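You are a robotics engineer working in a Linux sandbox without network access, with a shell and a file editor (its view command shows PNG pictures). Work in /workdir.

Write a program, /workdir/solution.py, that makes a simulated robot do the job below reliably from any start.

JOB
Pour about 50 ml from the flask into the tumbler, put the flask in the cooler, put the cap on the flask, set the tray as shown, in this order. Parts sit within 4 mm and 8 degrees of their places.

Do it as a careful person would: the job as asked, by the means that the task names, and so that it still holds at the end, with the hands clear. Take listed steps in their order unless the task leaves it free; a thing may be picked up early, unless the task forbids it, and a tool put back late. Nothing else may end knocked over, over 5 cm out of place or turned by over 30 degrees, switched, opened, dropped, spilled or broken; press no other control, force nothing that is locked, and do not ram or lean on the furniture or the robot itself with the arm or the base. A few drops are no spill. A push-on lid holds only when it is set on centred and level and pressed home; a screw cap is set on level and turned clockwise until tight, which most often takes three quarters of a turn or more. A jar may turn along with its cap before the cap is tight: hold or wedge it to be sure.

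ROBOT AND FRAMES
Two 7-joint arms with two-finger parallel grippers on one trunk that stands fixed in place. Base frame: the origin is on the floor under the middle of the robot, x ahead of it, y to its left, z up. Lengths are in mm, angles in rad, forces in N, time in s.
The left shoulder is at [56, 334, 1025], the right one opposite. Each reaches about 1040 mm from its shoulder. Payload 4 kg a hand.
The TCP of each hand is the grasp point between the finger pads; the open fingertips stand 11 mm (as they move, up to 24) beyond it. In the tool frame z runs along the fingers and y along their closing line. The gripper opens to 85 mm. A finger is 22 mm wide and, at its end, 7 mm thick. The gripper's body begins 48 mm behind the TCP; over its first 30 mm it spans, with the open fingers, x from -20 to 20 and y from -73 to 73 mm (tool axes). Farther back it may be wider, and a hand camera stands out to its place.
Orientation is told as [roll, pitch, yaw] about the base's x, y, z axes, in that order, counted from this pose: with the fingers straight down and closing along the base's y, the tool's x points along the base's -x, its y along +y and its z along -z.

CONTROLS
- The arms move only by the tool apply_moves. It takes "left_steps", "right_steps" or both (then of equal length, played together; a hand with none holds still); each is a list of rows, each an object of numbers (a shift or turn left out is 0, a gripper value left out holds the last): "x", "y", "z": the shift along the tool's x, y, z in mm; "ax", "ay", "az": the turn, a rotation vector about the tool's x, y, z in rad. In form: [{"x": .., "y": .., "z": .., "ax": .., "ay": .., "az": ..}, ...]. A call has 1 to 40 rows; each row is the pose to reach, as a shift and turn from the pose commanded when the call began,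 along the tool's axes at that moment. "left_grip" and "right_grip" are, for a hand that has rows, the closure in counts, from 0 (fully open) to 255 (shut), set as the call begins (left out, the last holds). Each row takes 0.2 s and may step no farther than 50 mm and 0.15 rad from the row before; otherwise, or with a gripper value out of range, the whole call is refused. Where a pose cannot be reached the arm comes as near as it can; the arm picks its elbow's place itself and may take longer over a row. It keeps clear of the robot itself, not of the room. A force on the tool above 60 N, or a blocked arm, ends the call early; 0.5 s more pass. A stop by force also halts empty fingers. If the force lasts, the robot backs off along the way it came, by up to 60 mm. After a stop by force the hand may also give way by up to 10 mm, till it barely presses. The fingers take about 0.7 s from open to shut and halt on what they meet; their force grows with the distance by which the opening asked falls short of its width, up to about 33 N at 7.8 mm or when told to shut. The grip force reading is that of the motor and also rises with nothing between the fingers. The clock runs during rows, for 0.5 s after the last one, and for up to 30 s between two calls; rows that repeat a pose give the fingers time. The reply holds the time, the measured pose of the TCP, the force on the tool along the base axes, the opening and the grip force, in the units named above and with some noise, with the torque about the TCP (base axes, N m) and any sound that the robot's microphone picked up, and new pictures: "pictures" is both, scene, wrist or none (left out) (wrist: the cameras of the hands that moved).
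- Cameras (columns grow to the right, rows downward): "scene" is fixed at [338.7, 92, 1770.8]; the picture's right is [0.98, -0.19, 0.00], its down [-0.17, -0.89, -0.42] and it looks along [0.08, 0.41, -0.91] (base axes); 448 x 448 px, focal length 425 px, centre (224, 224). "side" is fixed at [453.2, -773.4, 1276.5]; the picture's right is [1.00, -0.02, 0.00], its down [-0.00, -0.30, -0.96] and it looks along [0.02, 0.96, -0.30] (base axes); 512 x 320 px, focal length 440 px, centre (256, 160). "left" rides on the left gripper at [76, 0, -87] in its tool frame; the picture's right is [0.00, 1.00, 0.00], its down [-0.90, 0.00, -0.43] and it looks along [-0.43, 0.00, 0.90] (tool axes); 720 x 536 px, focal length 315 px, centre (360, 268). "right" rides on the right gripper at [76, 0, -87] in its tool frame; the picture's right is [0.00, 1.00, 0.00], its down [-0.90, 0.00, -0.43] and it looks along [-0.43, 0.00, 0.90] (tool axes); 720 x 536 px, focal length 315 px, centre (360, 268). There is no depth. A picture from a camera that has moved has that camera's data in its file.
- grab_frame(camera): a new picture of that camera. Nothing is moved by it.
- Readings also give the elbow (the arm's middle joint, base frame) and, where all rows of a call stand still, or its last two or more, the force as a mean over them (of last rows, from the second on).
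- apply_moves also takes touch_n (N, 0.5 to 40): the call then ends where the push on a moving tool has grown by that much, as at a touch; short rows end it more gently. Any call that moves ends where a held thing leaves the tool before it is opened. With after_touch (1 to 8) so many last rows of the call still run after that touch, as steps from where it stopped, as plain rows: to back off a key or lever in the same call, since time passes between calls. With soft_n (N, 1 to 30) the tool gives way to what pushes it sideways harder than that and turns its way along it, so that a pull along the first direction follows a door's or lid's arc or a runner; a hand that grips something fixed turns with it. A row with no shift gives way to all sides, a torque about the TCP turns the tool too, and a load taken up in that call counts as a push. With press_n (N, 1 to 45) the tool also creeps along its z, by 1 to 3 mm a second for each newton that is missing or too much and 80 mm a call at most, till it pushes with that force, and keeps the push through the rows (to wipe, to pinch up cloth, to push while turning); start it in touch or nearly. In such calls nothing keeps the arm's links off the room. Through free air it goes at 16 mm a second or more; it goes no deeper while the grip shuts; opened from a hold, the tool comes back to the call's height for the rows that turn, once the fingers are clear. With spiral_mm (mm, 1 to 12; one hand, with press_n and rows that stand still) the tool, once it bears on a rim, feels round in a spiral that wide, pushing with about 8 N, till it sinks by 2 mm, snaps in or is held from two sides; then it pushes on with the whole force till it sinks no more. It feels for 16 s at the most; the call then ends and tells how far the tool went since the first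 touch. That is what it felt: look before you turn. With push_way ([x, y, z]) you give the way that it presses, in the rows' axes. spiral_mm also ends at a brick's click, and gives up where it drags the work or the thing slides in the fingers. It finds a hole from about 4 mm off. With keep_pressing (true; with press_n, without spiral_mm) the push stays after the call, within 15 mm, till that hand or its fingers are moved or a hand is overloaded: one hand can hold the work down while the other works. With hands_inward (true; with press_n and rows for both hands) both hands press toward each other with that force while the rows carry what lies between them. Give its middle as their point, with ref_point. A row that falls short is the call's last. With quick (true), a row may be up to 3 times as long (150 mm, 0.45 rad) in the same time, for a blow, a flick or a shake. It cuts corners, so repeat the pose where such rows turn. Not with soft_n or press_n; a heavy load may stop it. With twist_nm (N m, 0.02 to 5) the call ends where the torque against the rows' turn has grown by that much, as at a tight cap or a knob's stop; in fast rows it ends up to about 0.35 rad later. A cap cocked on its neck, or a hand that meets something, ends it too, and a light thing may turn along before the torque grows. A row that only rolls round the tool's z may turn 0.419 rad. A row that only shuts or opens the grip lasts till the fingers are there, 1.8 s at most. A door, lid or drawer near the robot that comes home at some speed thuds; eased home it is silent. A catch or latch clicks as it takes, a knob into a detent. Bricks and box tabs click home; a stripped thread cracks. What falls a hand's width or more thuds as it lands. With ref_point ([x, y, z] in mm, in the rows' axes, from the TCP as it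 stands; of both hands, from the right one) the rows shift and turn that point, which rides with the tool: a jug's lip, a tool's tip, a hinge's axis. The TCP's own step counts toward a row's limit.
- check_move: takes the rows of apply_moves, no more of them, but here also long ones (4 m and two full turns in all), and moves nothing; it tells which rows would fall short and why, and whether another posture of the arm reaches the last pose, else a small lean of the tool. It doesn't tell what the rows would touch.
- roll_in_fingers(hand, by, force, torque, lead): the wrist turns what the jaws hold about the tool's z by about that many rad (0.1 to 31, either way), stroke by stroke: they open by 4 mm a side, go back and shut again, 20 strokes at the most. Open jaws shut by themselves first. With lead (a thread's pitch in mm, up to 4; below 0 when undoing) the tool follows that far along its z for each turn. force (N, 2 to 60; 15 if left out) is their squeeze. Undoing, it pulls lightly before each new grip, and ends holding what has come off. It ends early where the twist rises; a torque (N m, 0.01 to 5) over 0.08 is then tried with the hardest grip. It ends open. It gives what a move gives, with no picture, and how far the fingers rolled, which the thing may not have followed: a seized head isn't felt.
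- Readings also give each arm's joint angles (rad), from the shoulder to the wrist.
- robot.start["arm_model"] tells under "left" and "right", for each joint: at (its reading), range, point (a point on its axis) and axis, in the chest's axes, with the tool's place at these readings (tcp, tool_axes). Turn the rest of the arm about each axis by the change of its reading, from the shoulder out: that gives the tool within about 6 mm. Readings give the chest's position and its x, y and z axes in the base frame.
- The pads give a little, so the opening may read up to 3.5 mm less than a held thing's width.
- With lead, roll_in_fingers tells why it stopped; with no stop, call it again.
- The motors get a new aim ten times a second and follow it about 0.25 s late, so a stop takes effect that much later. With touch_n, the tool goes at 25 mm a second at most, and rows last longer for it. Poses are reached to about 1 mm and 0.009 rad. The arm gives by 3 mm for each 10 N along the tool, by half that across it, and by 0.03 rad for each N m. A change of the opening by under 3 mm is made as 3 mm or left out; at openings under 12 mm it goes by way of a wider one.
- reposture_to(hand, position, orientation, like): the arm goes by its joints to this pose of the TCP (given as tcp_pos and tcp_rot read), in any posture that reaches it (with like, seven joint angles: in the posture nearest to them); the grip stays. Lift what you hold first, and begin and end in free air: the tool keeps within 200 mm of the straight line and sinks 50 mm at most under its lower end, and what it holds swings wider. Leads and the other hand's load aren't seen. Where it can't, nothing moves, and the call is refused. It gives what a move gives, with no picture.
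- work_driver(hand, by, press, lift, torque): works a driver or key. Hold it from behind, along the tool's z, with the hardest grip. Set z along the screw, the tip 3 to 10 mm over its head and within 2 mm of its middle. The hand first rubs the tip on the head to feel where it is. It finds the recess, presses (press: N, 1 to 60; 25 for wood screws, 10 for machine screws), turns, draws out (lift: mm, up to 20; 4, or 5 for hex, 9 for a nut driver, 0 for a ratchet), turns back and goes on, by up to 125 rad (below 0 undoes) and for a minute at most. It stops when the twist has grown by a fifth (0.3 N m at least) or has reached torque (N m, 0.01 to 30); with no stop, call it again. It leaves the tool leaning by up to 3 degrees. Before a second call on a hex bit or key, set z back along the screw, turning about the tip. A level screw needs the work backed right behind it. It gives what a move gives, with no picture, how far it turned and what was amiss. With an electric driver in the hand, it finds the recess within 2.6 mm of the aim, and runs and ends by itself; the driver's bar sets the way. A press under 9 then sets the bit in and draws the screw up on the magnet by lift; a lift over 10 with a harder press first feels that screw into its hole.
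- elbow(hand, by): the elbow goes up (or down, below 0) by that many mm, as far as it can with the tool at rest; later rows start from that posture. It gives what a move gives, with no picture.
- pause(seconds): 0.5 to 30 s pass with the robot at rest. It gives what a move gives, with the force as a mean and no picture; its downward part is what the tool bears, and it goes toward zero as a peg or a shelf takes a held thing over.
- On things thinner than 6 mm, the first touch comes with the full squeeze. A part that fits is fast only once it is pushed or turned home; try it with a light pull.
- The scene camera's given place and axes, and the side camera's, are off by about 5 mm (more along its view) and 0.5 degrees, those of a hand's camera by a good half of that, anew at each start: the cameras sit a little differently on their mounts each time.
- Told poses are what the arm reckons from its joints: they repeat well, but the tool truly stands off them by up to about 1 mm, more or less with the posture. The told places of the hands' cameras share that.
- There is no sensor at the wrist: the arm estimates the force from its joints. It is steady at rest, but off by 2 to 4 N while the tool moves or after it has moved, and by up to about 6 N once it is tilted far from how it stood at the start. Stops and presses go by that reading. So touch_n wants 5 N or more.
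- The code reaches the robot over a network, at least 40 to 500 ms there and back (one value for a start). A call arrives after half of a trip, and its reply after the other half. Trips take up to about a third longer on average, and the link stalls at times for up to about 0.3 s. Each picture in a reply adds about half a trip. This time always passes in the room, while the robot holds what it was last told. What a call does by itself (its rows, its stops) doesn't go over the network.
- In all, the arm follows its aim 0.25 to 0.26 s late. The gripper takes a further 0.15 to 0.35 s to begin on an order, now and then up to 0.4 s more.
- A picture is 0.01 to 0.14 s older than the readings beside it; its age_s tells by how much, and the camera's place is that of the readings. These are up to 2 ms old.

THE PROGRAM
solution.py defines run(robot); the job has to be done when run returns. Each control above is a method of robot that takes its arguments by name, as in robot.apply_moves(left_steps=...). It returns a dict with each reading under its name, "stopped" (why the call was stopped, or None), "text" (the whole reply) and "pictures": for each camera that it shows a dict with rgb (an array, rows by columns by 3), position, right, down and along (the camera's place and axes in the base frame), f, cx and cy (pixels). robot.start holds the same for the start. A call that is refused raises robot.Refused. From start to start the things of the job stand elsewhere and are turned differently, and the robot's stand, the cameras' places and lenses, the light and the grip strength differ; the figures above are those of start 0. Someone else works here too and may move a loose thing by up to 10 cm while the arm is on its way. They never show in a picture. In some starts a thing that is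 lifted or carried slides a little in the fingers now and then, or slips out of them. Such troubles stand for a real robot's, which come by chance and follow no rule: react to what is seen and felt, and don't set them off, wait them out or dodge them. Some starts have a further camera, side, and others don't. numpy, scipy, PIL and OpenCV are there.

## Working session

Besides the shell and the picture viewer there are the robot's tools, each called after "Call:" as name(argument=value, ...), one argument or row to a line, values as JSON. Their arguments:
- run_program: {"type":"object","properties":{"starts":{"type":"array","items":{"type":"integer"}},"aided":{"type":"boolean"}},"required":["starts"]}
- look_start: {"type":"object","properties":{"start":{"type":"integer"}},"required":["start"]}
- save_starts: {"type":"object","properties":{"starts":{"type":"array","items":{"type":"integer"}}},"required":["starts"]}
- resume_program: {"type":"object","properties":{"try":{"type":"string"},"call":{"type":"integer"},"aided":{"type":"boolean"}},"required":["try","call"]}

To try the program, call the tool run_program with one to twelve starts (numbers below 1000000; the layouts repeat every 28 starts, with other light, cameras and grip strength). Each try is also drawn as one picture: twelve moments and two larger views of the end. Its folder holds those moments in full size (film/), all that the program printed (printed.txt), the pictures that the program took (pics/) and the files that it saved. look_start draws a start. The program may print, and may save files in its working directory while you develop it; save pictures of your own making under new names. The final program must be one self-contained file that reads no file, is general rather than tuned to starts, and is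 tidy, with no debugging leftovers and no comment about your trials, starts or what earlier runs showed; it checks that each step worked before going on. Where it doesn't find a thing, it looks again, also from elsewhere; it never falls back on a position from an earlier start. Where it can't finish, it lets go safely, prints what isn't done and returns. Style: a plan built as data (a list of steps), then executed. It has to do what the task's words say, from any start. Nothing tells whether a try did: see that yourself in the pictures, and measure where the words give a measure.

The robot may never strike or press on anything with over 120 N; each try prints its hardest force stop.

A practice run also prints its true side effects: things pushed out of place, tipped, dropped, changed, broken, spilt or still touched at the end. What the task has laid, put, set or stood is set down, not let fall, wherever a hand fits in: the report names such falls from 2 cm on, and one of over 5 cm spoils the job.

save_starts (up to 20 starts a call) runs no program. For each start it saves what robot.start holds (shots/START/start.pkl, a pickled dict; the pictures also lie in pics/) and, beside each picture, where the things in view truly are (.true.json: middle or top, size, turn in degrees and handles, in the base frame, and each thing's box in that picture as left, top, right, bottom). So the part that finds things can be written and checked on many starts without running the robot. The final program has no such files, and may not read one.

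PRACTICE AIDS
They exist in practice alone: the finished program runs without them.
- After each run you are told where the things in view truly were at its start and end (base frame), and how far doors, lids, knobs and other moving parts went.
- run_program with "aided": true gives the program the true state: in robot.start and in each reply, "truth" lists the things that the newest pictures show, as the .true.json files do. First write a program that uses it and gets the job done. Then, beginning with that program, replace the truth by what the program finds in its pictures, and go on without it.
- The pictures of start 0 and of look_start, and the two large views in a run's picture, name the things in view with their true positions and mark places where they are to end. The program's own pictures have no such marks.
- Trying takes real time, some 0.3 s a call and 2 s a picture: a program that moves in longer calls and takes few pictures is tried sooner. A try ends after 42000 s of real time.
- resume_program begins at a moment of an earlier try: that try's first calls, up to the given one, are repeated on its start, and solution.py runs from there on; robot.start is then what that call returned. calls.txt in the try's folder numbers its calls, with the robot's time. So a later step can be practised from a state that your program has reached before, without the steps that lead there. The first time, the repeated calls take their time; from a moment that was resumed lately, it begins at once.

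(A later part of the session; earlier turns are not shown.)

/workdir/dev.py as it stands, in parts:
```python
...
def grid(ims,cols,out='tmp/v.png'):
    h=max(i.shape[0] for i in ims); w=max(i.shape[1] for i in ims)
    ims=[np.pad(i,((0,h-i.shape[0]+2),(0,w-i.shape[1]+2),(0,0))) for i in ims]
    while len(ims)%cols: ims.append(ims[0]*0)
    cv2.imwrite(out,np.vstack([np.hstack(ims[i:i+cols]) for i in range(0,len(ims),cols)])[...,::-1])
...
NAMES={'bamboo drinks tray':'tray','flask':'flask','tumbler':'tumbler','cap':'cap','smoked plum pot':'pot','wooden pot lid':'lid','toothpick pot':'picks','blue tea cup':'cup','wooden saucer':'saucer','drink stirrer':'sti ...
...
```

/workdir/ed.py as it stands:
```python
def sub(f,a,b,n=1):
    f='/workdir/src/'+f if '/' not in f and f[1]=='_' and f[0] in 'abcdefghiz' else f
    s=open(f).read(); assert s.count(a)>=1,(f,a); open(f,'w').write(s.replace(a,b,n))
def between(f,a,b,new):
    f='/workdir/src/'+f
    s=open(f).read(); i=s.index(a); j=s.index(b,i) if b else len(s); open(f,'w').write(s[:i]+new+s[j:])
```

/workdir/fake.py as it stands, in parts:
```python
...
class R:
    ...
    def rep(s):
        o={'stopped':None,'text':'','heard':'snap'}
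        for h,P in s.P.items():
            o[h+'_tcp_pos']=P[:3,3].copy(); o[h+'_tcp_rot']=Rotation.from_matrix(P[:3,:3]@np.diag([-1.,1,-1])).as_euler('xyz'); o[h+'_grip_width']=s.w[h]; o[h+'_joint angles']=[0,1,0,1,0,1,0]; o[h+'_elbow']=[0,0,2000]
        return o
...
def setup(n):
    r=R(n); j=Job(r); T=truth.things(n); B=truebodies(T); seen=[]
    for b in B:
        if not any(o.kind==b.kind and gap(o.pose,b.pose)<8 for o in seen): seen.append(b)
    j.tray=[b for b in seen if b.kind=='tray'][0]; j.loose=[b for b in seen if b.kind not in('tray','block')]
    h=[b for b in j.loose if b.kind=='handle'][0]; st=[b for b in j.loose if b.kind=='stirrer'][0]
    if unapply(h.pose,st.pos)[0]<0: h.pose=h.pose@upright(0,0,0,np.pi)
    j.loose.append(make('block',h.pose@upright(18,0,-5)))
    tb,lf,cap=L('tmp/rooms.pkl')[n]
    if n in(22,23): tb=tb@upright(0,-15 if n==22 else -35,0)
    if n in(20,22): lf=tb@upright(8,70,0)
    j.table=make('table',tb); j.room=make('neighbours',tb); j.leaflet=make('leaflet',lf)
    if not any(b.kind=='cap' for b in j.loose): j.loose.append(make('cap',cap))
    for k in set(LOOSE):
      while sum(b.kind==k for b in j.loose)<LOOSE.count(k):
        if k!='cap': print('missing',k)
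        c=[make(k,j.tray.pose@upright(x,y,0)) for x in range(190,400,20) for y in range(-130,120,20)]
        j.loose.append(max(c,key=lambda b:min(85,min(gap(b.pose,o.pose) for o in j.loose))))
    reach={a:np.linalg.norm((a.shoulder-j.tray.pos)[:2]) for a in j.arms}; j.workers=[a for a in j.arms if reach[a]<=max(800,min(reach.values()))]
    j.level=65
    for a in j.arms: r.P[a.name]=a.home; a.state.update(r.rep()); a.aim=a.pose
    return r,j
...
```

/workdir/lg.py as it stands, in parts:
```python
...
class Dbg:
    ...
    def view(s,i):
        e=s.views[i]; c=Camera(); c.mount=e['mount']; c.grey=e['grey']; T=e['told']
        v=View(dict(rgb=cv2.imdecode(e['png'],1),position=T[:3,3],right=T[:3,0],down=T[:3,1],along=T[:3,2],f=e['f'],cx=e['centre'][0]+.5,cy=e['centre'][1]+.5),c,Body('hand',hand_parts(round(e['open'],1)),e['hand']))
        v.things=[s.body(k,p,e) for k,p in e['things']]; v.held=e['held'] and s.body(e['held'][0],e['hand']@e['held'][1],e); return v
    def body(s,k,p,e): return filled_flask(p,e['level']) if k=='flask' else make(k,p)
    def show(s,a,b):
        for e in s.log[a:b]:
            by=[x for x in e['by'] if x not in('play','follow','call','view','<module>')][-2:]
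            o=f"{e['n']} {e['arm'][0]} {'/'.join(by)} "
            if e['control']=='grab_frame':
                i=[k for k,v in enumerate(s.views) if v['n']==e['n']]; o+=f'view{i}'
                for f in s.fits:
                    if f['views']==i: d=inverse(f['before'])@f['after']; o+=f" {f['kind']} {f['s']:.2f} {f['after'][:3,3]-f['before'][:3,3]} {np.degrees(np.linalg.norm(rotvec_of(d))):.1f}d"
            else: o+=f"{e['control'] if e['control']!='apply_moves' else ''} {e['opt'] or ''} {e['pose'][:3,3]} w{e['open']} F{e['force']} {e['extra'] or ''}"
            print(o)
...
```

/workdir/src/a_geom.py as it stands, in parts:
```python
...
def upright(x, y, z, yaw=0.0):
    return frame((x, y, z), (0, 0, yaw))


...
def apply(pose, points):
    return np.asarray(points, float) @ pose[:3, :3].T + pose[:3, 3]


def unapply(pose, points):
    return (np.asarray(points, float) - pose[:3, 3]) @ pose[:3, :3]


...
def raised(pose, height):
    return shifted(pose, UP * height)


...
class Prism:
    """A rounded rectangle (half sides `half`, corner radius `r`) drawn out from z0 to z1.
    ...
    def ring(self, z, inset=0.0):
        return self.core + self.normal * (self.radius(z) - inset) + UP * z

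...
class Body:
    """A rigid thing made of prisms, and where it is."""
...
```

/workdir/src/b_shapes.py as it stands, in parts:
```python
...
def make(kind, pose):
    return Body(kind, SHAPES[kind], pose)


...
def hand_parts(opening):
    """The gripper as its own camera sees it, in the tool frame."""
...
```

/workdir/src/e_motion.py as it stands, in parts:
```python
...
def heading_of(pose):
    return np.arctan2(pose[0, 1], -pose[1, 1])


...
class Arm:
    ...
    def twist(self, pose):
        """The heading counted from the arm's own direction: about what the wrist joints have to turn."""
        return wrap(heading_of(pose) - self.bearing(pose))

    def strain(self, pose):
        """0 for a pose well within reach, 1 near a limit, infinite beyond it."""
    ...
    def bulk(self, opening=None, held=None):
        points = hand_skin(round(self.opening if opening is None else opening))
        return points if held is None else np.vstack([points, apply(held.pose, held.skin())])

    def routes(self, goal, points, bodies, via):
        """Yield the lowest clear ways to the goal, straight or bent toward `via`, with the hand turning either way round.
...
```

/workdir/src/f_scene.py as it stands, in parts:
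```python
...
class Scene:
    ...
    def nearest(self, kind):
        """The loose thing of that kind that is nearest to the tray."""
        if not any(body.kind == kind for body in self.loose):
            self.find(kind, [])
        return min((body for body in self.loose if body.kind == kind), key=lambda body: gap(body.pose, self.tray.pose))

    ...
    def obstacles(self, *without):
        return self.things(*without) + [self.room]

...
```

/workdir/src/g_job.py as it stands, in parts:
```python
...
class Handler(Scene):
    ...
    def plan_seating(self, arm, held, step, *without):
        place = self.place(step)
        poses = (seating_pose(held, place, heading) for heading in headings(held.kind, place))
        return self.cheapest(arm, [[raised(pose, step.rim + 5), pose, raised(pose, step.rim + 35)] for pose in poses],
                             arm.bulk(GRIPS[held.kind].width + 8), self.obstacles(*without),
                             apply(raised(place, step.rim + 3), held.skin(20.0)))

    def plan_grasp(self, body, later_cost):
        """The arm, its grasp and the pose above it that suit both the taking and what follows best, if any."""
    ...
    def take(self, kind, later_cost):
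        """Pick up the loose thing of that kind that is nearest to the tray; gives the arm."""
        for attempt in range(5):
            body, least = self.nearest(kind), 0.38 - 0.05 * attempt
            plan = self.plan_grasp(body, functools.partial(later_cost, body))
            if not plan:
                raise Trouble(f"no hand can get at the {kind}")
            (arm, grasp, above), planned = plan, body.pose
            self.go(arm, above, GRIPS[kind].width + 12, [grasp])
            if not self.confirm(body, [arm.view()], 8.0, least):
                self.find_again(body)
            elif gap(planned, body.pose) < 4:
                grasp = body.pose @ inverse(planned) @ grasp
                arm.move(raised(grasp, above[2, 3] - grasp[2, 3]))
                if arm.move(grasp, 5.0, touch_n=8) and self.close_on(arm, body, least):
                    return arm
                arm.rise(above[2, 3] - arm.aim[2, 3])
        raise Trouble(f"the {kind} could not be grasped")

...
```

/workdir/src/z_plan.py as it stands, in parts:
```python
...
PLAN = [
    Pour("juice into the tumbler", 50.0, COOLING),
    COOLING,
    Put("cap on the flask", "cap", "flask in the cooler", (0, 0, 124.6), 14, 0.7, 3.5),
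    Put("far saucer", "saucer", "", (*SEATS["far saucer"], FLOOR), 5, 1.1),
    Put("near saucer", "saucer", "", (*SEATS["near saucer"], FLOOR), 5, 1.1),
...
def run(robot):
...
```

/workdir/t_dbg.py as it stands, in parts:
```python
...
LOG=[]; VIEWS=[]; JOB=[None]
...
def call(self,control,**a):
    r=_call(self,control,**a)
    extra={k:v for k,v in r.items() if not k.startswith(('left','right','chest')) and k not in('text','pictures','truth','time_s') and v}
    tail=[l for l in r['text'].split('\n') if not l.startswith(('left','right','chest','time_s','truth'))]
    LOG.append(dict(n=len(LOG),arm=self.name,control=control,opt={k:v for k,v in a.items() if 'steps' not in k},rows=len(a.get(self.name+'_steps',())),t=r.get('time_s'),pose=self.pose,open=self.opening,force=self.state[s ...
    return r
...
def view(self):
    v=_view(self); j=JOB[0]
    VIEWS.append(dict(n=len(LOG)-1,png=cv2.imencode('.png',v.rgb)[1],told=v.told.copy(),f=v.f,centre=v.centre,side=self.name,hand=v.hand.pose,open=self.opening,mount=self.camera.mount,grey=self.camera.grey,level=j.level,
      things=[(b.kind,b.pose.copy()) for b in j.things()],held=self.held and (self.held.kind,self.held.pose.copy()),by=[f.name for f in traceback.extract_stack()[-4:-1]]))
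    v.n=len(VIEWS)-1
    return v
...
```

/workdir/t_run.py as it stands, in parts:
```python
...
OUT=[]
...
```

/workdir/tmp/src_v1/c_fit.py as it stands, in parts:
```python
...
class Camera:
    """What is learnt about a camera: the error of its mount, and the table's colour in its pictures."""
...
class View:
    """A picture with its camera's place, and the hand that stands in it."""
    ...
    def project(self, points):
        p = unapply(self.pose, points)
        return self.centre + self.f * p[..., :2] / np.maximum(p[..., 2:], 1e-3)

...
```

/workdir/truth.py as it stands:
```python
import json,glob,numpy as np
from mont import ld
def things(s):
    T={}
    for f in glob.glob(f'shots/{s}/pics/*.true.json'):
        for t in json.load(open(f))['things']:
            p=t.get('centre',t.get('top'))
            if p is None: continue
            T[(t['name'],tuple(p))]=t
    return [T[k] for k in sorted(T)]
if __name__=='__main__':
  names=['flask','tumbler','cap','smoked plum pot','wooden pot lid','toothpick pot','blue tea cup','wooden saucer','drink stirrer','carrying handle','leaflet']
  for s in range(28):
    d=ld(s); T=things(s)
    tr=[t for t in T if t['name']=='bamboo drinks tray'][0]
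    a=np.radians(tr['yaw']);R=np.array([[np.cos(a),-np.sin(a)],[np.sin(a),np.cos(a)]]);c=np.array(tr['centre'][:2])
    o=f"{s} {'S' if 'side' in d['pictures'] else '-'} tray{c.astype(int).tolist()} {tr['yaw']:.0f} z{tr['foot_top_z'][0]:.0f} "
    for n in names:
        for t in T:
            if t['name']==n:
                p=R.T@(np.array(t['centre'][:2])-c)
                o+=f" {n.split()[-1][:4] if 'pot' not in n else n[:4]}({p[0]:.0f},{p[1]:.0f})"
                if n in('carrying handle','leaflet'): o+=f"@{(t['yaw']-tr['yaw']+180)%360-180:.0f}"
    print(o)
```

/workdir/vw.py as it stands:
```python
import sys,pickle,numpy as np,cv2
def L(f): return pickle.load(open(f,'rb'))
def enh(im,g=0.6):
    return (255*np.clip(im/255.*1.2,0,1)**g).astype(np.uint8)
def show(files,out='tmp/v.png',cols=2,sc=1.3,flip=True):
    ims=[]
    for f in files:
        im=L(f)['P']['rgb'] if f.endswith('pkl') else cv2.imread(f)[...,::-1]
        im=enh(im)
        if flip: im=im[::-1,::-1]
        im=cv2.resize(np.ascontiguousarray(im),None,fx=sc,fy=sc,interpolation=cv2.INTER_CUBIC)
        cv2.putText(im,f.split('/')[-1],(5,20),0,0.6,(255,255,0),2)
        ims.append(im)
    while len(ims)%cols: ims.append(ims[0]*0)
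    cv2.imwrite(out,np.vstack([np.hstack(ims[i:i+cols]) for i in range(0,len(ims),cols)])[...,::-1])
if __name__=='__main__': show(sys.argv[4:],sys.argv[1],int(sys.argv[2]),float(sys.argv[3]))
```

View /workdir/tmp/v.png

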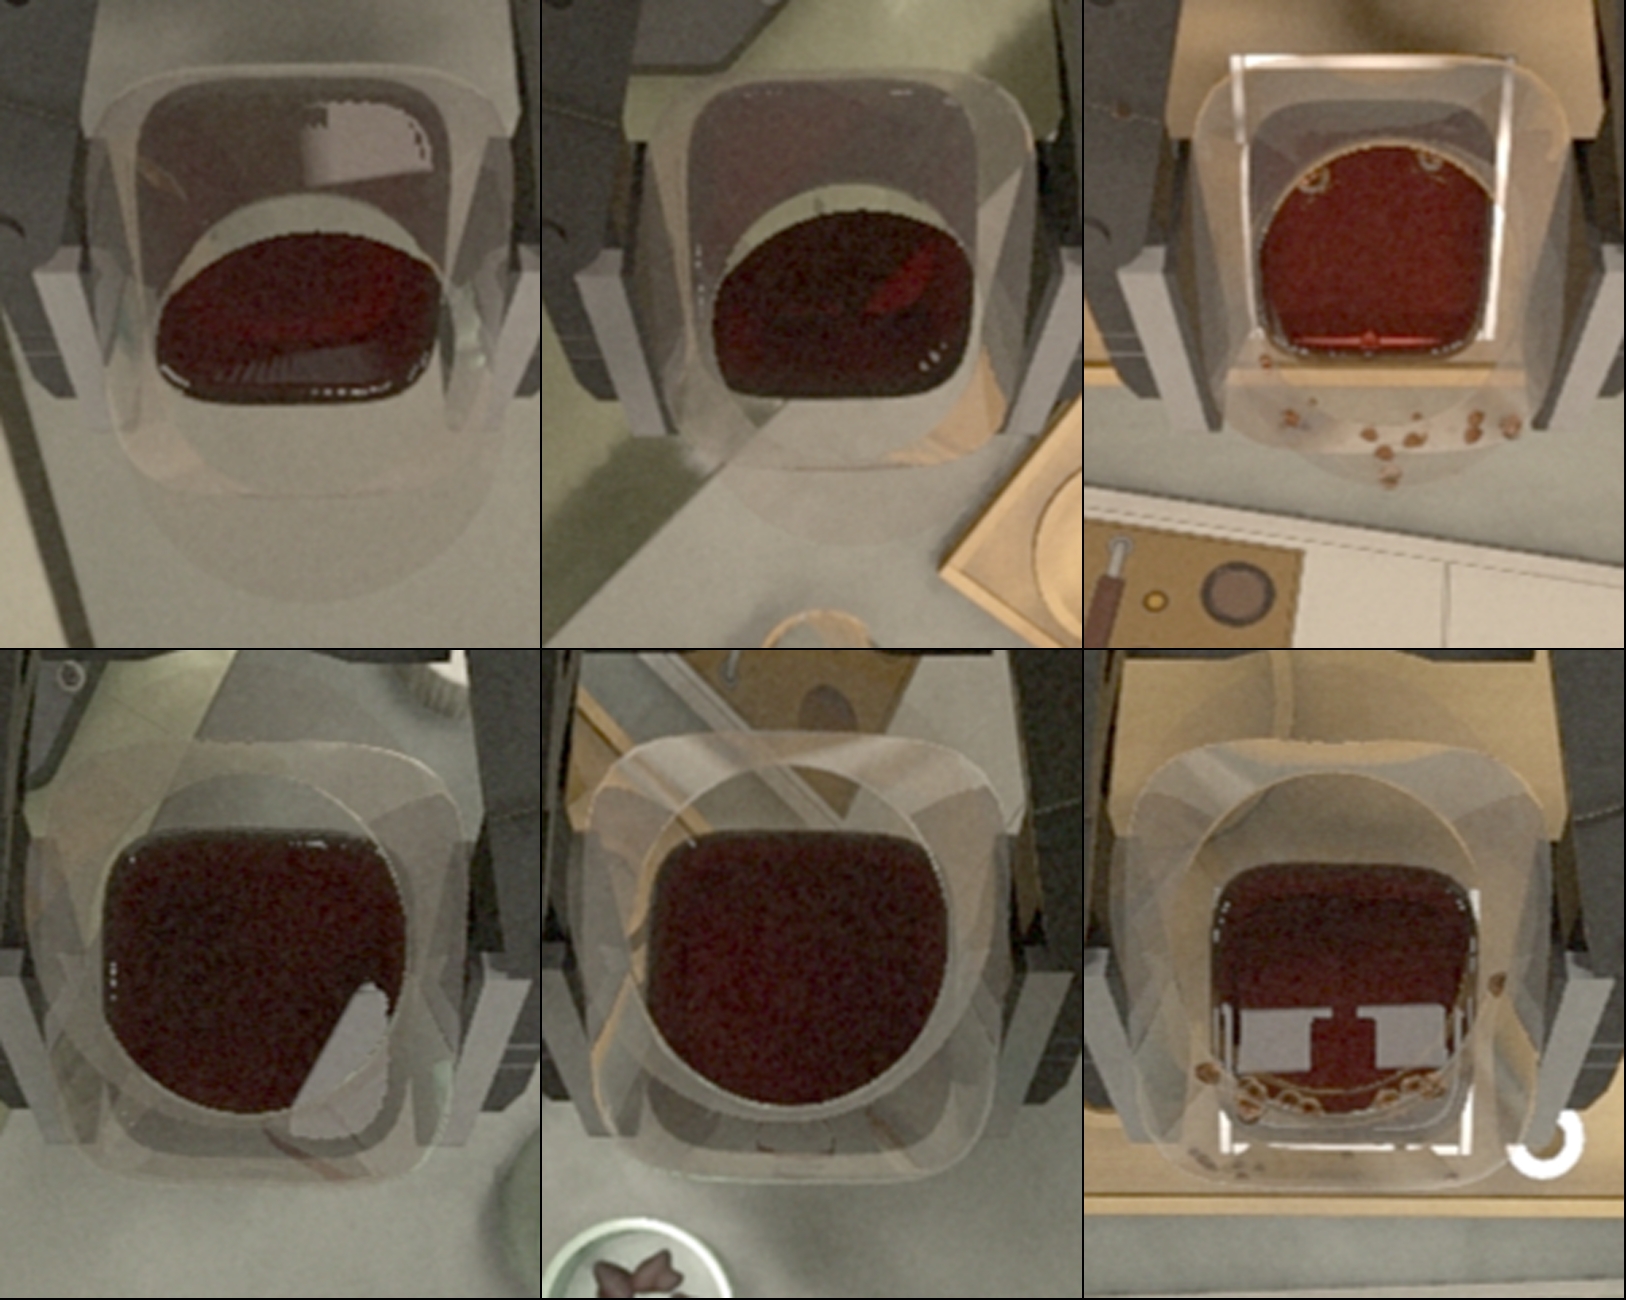

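```bash
cd /workdir; cat > sl.py <<'E'
from lg import *
TN={v:k for k,v in NAMES.items()}
def slides(r):
    D=Dbg(r); o=[]
    # held intervals
    i=0; V=D.views
    while i<len(V):
        if not V[i]['held']: i+=1; continue
        k=V[i]['held'][0]; j=i
        while j+1<len(V) and V[j+1]['held'] and V[j+1]['held'][0]==k: j+=1
        a=max(n for n in range(V[i]['n']) if 'grip' in D.log[n]['by'] and 'close_on' in D.log[n]['by']); last=None; ev=[]
        for e in D.log[a:V[j]['n']+1]:
            T=[t for t in e['truth'] or [] if t['name']==TN[k]]
            if not T or e['control']!='apply_moves': continue
            t=min(T,key=lambda t:np.linalg.norm(t['centre']-e['pose'][:3,3])); p=unapply(e['pose'],t['centre'])
            if last is None: R=upright(0,0,0,heading_of(e['pose']))[:3,:3].T@e['pose'][:3,:3]; last=p
            if np.linalg.norm(p-last)>2.2: ev.append(f"#{e['n']}{[x for x in e['by'] if x in('close_on','travel','seat','dip')][-1:]}{(R@(p-last)).round().astype(int).tolist()}t{t.get('tilt')}".replace("'","").replace(' ','')); last=p
        if ev: o.append(k+' '+' '.join(ev[:5]))
        i=j+1
    print(r,' | '.join(o))
for r in sys.argv[1:]: slides(r)
E
python3 sl.py $(ls runs | grep -E '^01[12]_')
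```

```text
011_start0 stirrer #286[seat][1,0,-2]t0 #353[seat][-2,0,0]t1
011_start1 flask #29[][0,-2,1]t17
011_start3 
011_start5 
012_start28 
012_start30 flask #65[dip][-1,0,-2]t71 | tumbler #191[travel][0,0,3]t1
012_start31 flask #57[travel][0,-1,-9]t14 #59[dip][1,0,-3]t69 #118[seat][-3,1,-4]t1 #328[seat][-2,0,1]t4 #349[seat][-2,-1,1]t10 | stirrer #638[seat][-1,0,-2]t0
012_start35 picks #249[travel][0,1,-2]t1
012_start37 
012_start42 
012_start48 flask #95[seat][0,-3,-1]t0 | picks #281[travel][-1,3,-1]t0
012_start52 
```

```bash
cd /workdir; python3 - <<'E'
from lg import *
np.set_printoptions(precision=2)
def sh(r,a,b):
    D=Dbg(r); print(r); last=None
    for e in D.log[a:b]:
        if e['control']=='grab_frame': continue
        by=[x for x in e['by'] if x not in('play','follow','call','view','<module>','<genexpr>')][-2:]
        t=' '.join(e['tail'])[:260] if e['control']=='check_move' or e['extra'] else ''
        print(e['n'],'/'.join(by),e['rows'],*(('',) if e['control']=='check_move' else (e['pose'][:3,3].round(),'h%.2f'%heading_of(e['pose']),'l%.2f'%np.arccos(-e['pose'][2,2]),np.array(e['q']))),t)
D=Dbg('012_start30'); a=[e['n'] for e in D.log if 'short' in ' '.join(e['tail'])]; print(a); sh('012_start30',a[0]-6,a[0]+6)
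D=Dbg('012_start37'); a=[e['n'] for e in D.log if 'short' in ' '.join(e['tail'])]; print(a); sh('012_start37',a[0]-2,a[0]+3)
D=Dbg('012_start52'); a=[e['n'] for e in D.log if 'short' in ' '.join(e['tail'])]; print(a); sh('012_start52',a[0]-4,a[0]+5)
E
```

```text
[]Traceback (most recent call last):
  File "<stdin>", line 10, in <module>
IndexError: list index out of range
```

```bash
cd /workdir; cat > kq.py <<'E'
from lg import *
np.set_printoptions(precision=2)
def sh(r,a,b):
    D=Dbg(r); print(r,len(D.log))
    for e in D.log[a:b or None]:
        if e['control']=='grab_frame': continue
        by=[x for x in e['by'] if x not in('play','follow','call','view','<module>','<genexpr>')][-2:]
        t=' '.join(e['tail'])[:300] if e['control']=='check_move' or e['extra'] else ''
        print(e['n'],'/'.join(by),e['rows'],*(('',) if e['control']=='check_move' else (e['pose'][:3,3].round(),'h%.2f'%heading_of(e['pose']),'l%.2f'%np.arccos(min(1,-e['pose'][2,2])),np.array(e['q']))),t)
if __name__=='__main__': sh(sys.argv[1],int(sys.argv[2]),int(sys.argv[3]))
E
python3 kq.py 012_start30 -40 0; python3 kq.py 012_start37 -8 0; python3 kq.py 012_start52 -20 0
```

```text
012_start30 311
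272 take/move 2 [246. 795. 892.] h1.82 l0.34 [-0.8   0.48  0.35  1.86  0.12  0.56 -0.83] 
273 take/move 9 [246. 795. 858.] h1.82 l0.34 [-0.8   0.55  0.35  1.9   0.11  0.47 -0.83] 
275 close_on/grip 1 [246. 795. 858.] h1.81 l0.34 [-0.81  0.55  0.34  1.9   0.11  0.46 -0.83] 
276 rise/move 8 [246. 794. 904.] h1.81 l0.34 [-0.79  0.46  0.36  1.85  0.12  0.59 -0.81] 
278 travel/can_follow 32  every row is in reach
279 go/travel 30 [355. 392. 901.] h-1.59 l0.34 [ 0.45  0.94  1.69  2.12 -0.93  1.69 -3.06] 
280 go/travel 12 [372. 423. 903.] h-1.29 l0.34 [ 0.29  1.24  1.96  2.11 -1.06  2.05 -3.06] 
281 travel/lift_elbow 0 [372. 423. 903.] h-1.29 l0.34 [ 0.29  1.24  1.96  2.11 -1.06  2.05 -3.06] 
282 travel/can_follow 11  
283 travel/can_follow 24  
284 travel/can_follow 36  
285 travel/can_follow 32  
286 travel/can_follow 11  
287 travel/can_follow 24  
288 travel/can_follow 36  
289 travel/can_follow 32  
290 travel/lift_elbow 0 [372. 423. 903.] h-1.29 l0.34 [ 0.29  1.24  1.96  2.11 -1.06  2.05 -3.06] 
291 travel/can_follow 29  
292 travel/can_follow 28  
293 travel/can_follow 40  
294 travel/can_follow 28  
295 travel/can_follow 29  
296 travel/lift_elbow 0 [372. 423. 903.] h-1.29 l0.34 [ 0.29  1.24  1.96  2.11 -1.06  2.05 -3.06] 
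297 travel/can_follow 27  every row is in reach
298 go/travel 32 [245. 795. 898.] h2.34 l0.35 [-0.31  0.8   1.16  1.72 -0.53  0.9  -0.78] 
300 seat/move 4 [245. 794. 891.] h2.34 l0.34 [-0.32  0.8   1.14  1.72 -0.54  0.9  -0.78] 
302 seat/move 2 [245. 794. 889.] h2.34 l0.34 [-0.32  0.81  1.14  1.72 -0.54  0.89 -0.78] 
303 seat/move 23 [246. 794. 858.] h2.34 l0.34 [-0.34  0.86  1.11  1.76 -0.61  0.84 -0.74] 
305 release/grip 1 [246. 794. 857.] h2.34 l0.34 [-0.34  0.86  1.11  1.76 -0.61  0.83 -0.74] 
306 rise/move 4 [246. 794. 891.] h2.34 l0.34 [-0.31  0.81  1.16  1.72 -0.56  0.91 -0.76] 
307 travel/lift_elbow 0 [246. 794. 891.] h2.34 l0.34 [-0.81  0.56  0.27  1.7   0.25  0.81 -1.48] 
308 travel/can_follow 25  every row is in reach
309 rest/travel 18 [ 458.  549. 1133.] h1.86 l0.34 [-0.24  0.31  0.05  1.26  0.33  1.57 -1.57] 
310 rest/unwind 0 [ 457.  551. 1134.] h0.50 l0.01 [-0.44  0.34  0.11  1.16 -0.03  1.65  0.04] 
012_start37 138
130 seat/move 9 [ 566. -331.  775.] h-0.03 l0.00 [-0.01  0.79 -0.02  1.63  0.02  0.72 -0.04] stopped in row 9 (right hand): the force on the tool changed by as much as was asked; the commanded pose now lies on the row's line, as far along as the tool got
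132 release/grip 1 [ 566. -331.  775.] h-0.03 l0.00 [-0.01  0.79 -0.02  1.63  0.02  0.72 -0.04] 
133 rise/move 4 [ 566. -331.  798.] h-0.03 l0.00 [-0.01  0.75 -0.02  1.62  0.02  0.78 -0.04] 
135 travel/can_follow 26  every row is in reach
136 rest/travel 18 [ 454. -551. 1135.] h-0.54 l0.00 [-0.4   0.33  0.18  1.17 -0.05  1.65  0.02] 
137 rest/unwind 0 [ 454. -551. 1135.] h-0.50 l0.00 [-0.44  0.33  0.12  1.17 -0.04  1.64  0.04] 
012_start52 89
69 travel/can_follow 29  
70 travel/can_follow 32  
71 travel/can_follow 22  
72 travel/can_follow 29  
73 travel/can_follow 32  
74 travel/can_follow 22  
75 travel/can_follow 29  
76 travel/can_follow 32  
77 travel/can_follow 22  
78 travel/can_follow 29  
79 travel/can_follow 32  
80 travel/can_follow 22  
81 travel/can_follow 29  
82 travel/can_follow 32  
83 travel/can_follow 22  
84 travel/can_follow 29  
85 travel/can_follow 32  
86 travel/can_follow 22  
87 travel/can_follow 29  
88 travel/can_follow 32  
```

```bash
cd /workdir; python3 - <<'E'
from ed import *
sub('./t_dbg.py',"""    LOG.append(dict(""","""    if control=='check_move': tail=[r['text']]
    LOG.append(dict(aim=self.aim.copy(),steps=a.get(self.name+'_steps'),""")
sub('./t_dbg.py',"level=j.level,","level=j.level,table=j.table and j.table.pose,")
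E
cat > rs.py <<'E'
from fake import *
from lg import Dbg
def restore(run,n):
    D=Dbg(run); r,j=setup(int(run.split('start')[1])%28); v=[v for v in D.views if v['n']<=n][-1]
    B=[D.body(k,p,v) for k,p in v['things']]; j.tray,j.leaflet=B[:2]; j.loose=[b for b in B[2:] if max(np.abs(unapply(j.tray.pose,b.pos)[:2])/(145,90))>1]
    j.seated={s.name:b for s,b in zip(PLAN[1:],[b for b in B[2:] if b not in j.loose])}
    if v.get('table') is not None: j.table=make('table',v['table']); j.room=make('neighbours',v['table'])
    for a in j.arms:
        E=[e for e in D.log[:n+1] if e['arm']==a.name]
        if E: r.P[a.name]=E[-1]['pose']; r.w[a.name]=E[-1]['open']
        a.state.update(r.rep()); a.aim=a.pose
        if v['held'] and v['side']==a.name: a.held=D.body(*v['held'],v); a.taken=a.held.pose
    return r,j
E
cat > d9.py <<'E'
from rs import *
import dev
_cl=dev.clearance
def cl(poses,points,bodies,*a):
    r=_cl(poses,points,bodies,*a)
    if r<12 and len(poses)>1: OUT.append((round(r),len(poses),[b.kind for b in bodies if _cl(poses,points,[b],15,False)<r+.1]))
    return r
dev.clearance=cl; OUT=[]
def show(j,arm,goal,op):
    print('start',arm.aim[:3,3],'tw %.2f'%arm.twist(arm.aim),'goal',goal[:3,3],'tw %.2f lean %.2f'%(arm.twist(goal),np.arccos(-goal[2,2])),'strain',arm.strain(goal))
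    L=next(arm.routes(goal,arm.bulk(op,arm.held),j.obstacles(),apply(j.tray.pose,(0,-150,0))),None); print(L and [len(l) for l in L],str(OUT[:22]).replace('np.float64','')); OUT.clear()
r,j=restore('012_start30',277); arm=j.arms[0]; step=PLAN[-3]
c,P=j.plan_seating(arm,arm.held,step); print(c); show(j,arm,raised(P[0],8),12)
r,j=restore('012_start37',134); step=PLAN[5]; b=j.nearest('cup')
arm,g,ab=j.plan_grasp(b,lambda arm,held:j.plan_seating(arm,held,step,b)[0]); show(j,arm,ab,65)
E
python3 d9.py
```

```text
0.16860900184492328
start [245.7 794.5 903.5] tw 0.77 goal [415.6 521.6 902.7] tw -1.34 lean 0.35 strain 0.03478288454497592
[61] [(-15, 7, []), (-15, 7, []), (-15, 7, []), (-15, 7, []), (-15, 7, []), (-1, 7, []), (9, 7, ['handle']), (9, 11, ['handle']), (9, 15, ['handle']), (9, 20, ['handle']), (-1, 12, []), (-1, 12, []), (-1, 12, []), (-1, 12, []), (-1, 12, []), (-6, 12, ['flask']), (-7, 12, []), (9, 11, ['handle']), (9, 15, ['handle']), (9, 20, ['handle']), (-16, 10, []), (-16, 10, [])]
start [ 566.4 -330.6  797.5] tw -0.04 goal [ 850.3 -178.7  842.8] tw -1.29 lean 0.90 strain 0.8086103783692162
None [(-9, 6, []), (-9, 6, []), (-9, 6, []), (-9, 6, []), (-9, 6, []), (1, 6, ['handle']), (3, 3, ['handle']), (4, 4, ['handle']), (3, 16, ['handle']), (7, 4, ['handle']), (3, 20, ['handle']), (7, 5, ['handle']), (3, 25, ['handle']), (-5, 11, []), (-5, 11, []), (-5, 11, []), (-9, 11, []), (-9, 11, []), (1, 11, ['handle']), (3, 3, ['handle']), (4, 4, ['handle']), (3, 16, ['handle'])]
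```

```bash
cd /workdir; cat > fl1.py <<'E'
from lg import *
S=[]
for r in sorted(os.listdir('runs')):
    if r[:3] not in('011','012'): continue
    D=Dbg(r); H=[k for k,v in enumerate(D.views) if v['held'] and v['held'][0]=='flask']
    for n,i in enumerate(H[:12] if len(H)<20 else H[:6]+H[12::14]):
        v=D.view(i); t=[t for t in D.log[D.views[i]['n']]['truth'] if t['name']=='flask']
        S.append(dict(run=r,i=i,n=n,rgb=v.rgb,told=v.told,mount=v.camera.mount,f=v.f,centre=v.centre,hand=v.hand.pose,open=D.views[i]['open'],held=D.views[i]['held'][1],truth=t and t[0]))
pickle.dump(S,open('tmp/flaskviews.pkl','wb')); print(len(S))
E
python3 fl1.py; cat > fl2.py <<'E'
from dev import *
S=L('tmp/flaskviews.pkl')
def mk(e):
    c=Camera(); c.mount=e['mount']; T=e['told']
    return View(dict(rgb=e['rgb'],position=T[:3,3],right=T[:3,0],down=T[:3,1],along=T[:3,2],f=e['f'],cx=e['centre'][0]+.5,cy=e['centre'][1]+.5),c,Body('hand',hand_parts(round(e['open'],1)),e['hand']))
if __name__=='__main__':
  ims=[]
  for e in [e for e in S if e['n']==0][:8]:
    v=mk(e); P=e['hand']@e['held']; c=v.project(apply(P,(0,0,110.)))
    g=cv2.GaussianBlur(v.smooth,(0,0),.8); m=np.sqrt(sum(cv2.Sobel(g,cv2.CV_32F,a,1-a,scale=1/8).mean(-1)**2 for a in(0,1)))
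    im=cv2.cvtColor(np.clip(m/.016*255,0,255).astype(np.uint8),cv2.COLOR_GRAY2RGB); im=cv2.resize(im,None,fx=2,fy=2,interpolation=cv2.INTER_CUBIC)
    for p,col in((Prism(87,88,9,half=(16,16)),(255,0,0)),(Prism(115,116,13.9),(0,255,0)),(Prism(137,138,14),(255,0,255))):
        for q in v.project(apply(P,p.ring(p.z1)))[::2]: cv2.circle(im,tuple(np.round(q*2+.5).astype(int).tolist()),1,col,-1)
    ims.append(cv2.getRectSubPix(im,(420,480),(720,float(c[1]*2))))
  grid(ims,4)
E
python3 fl2.py
```

```text
79
```

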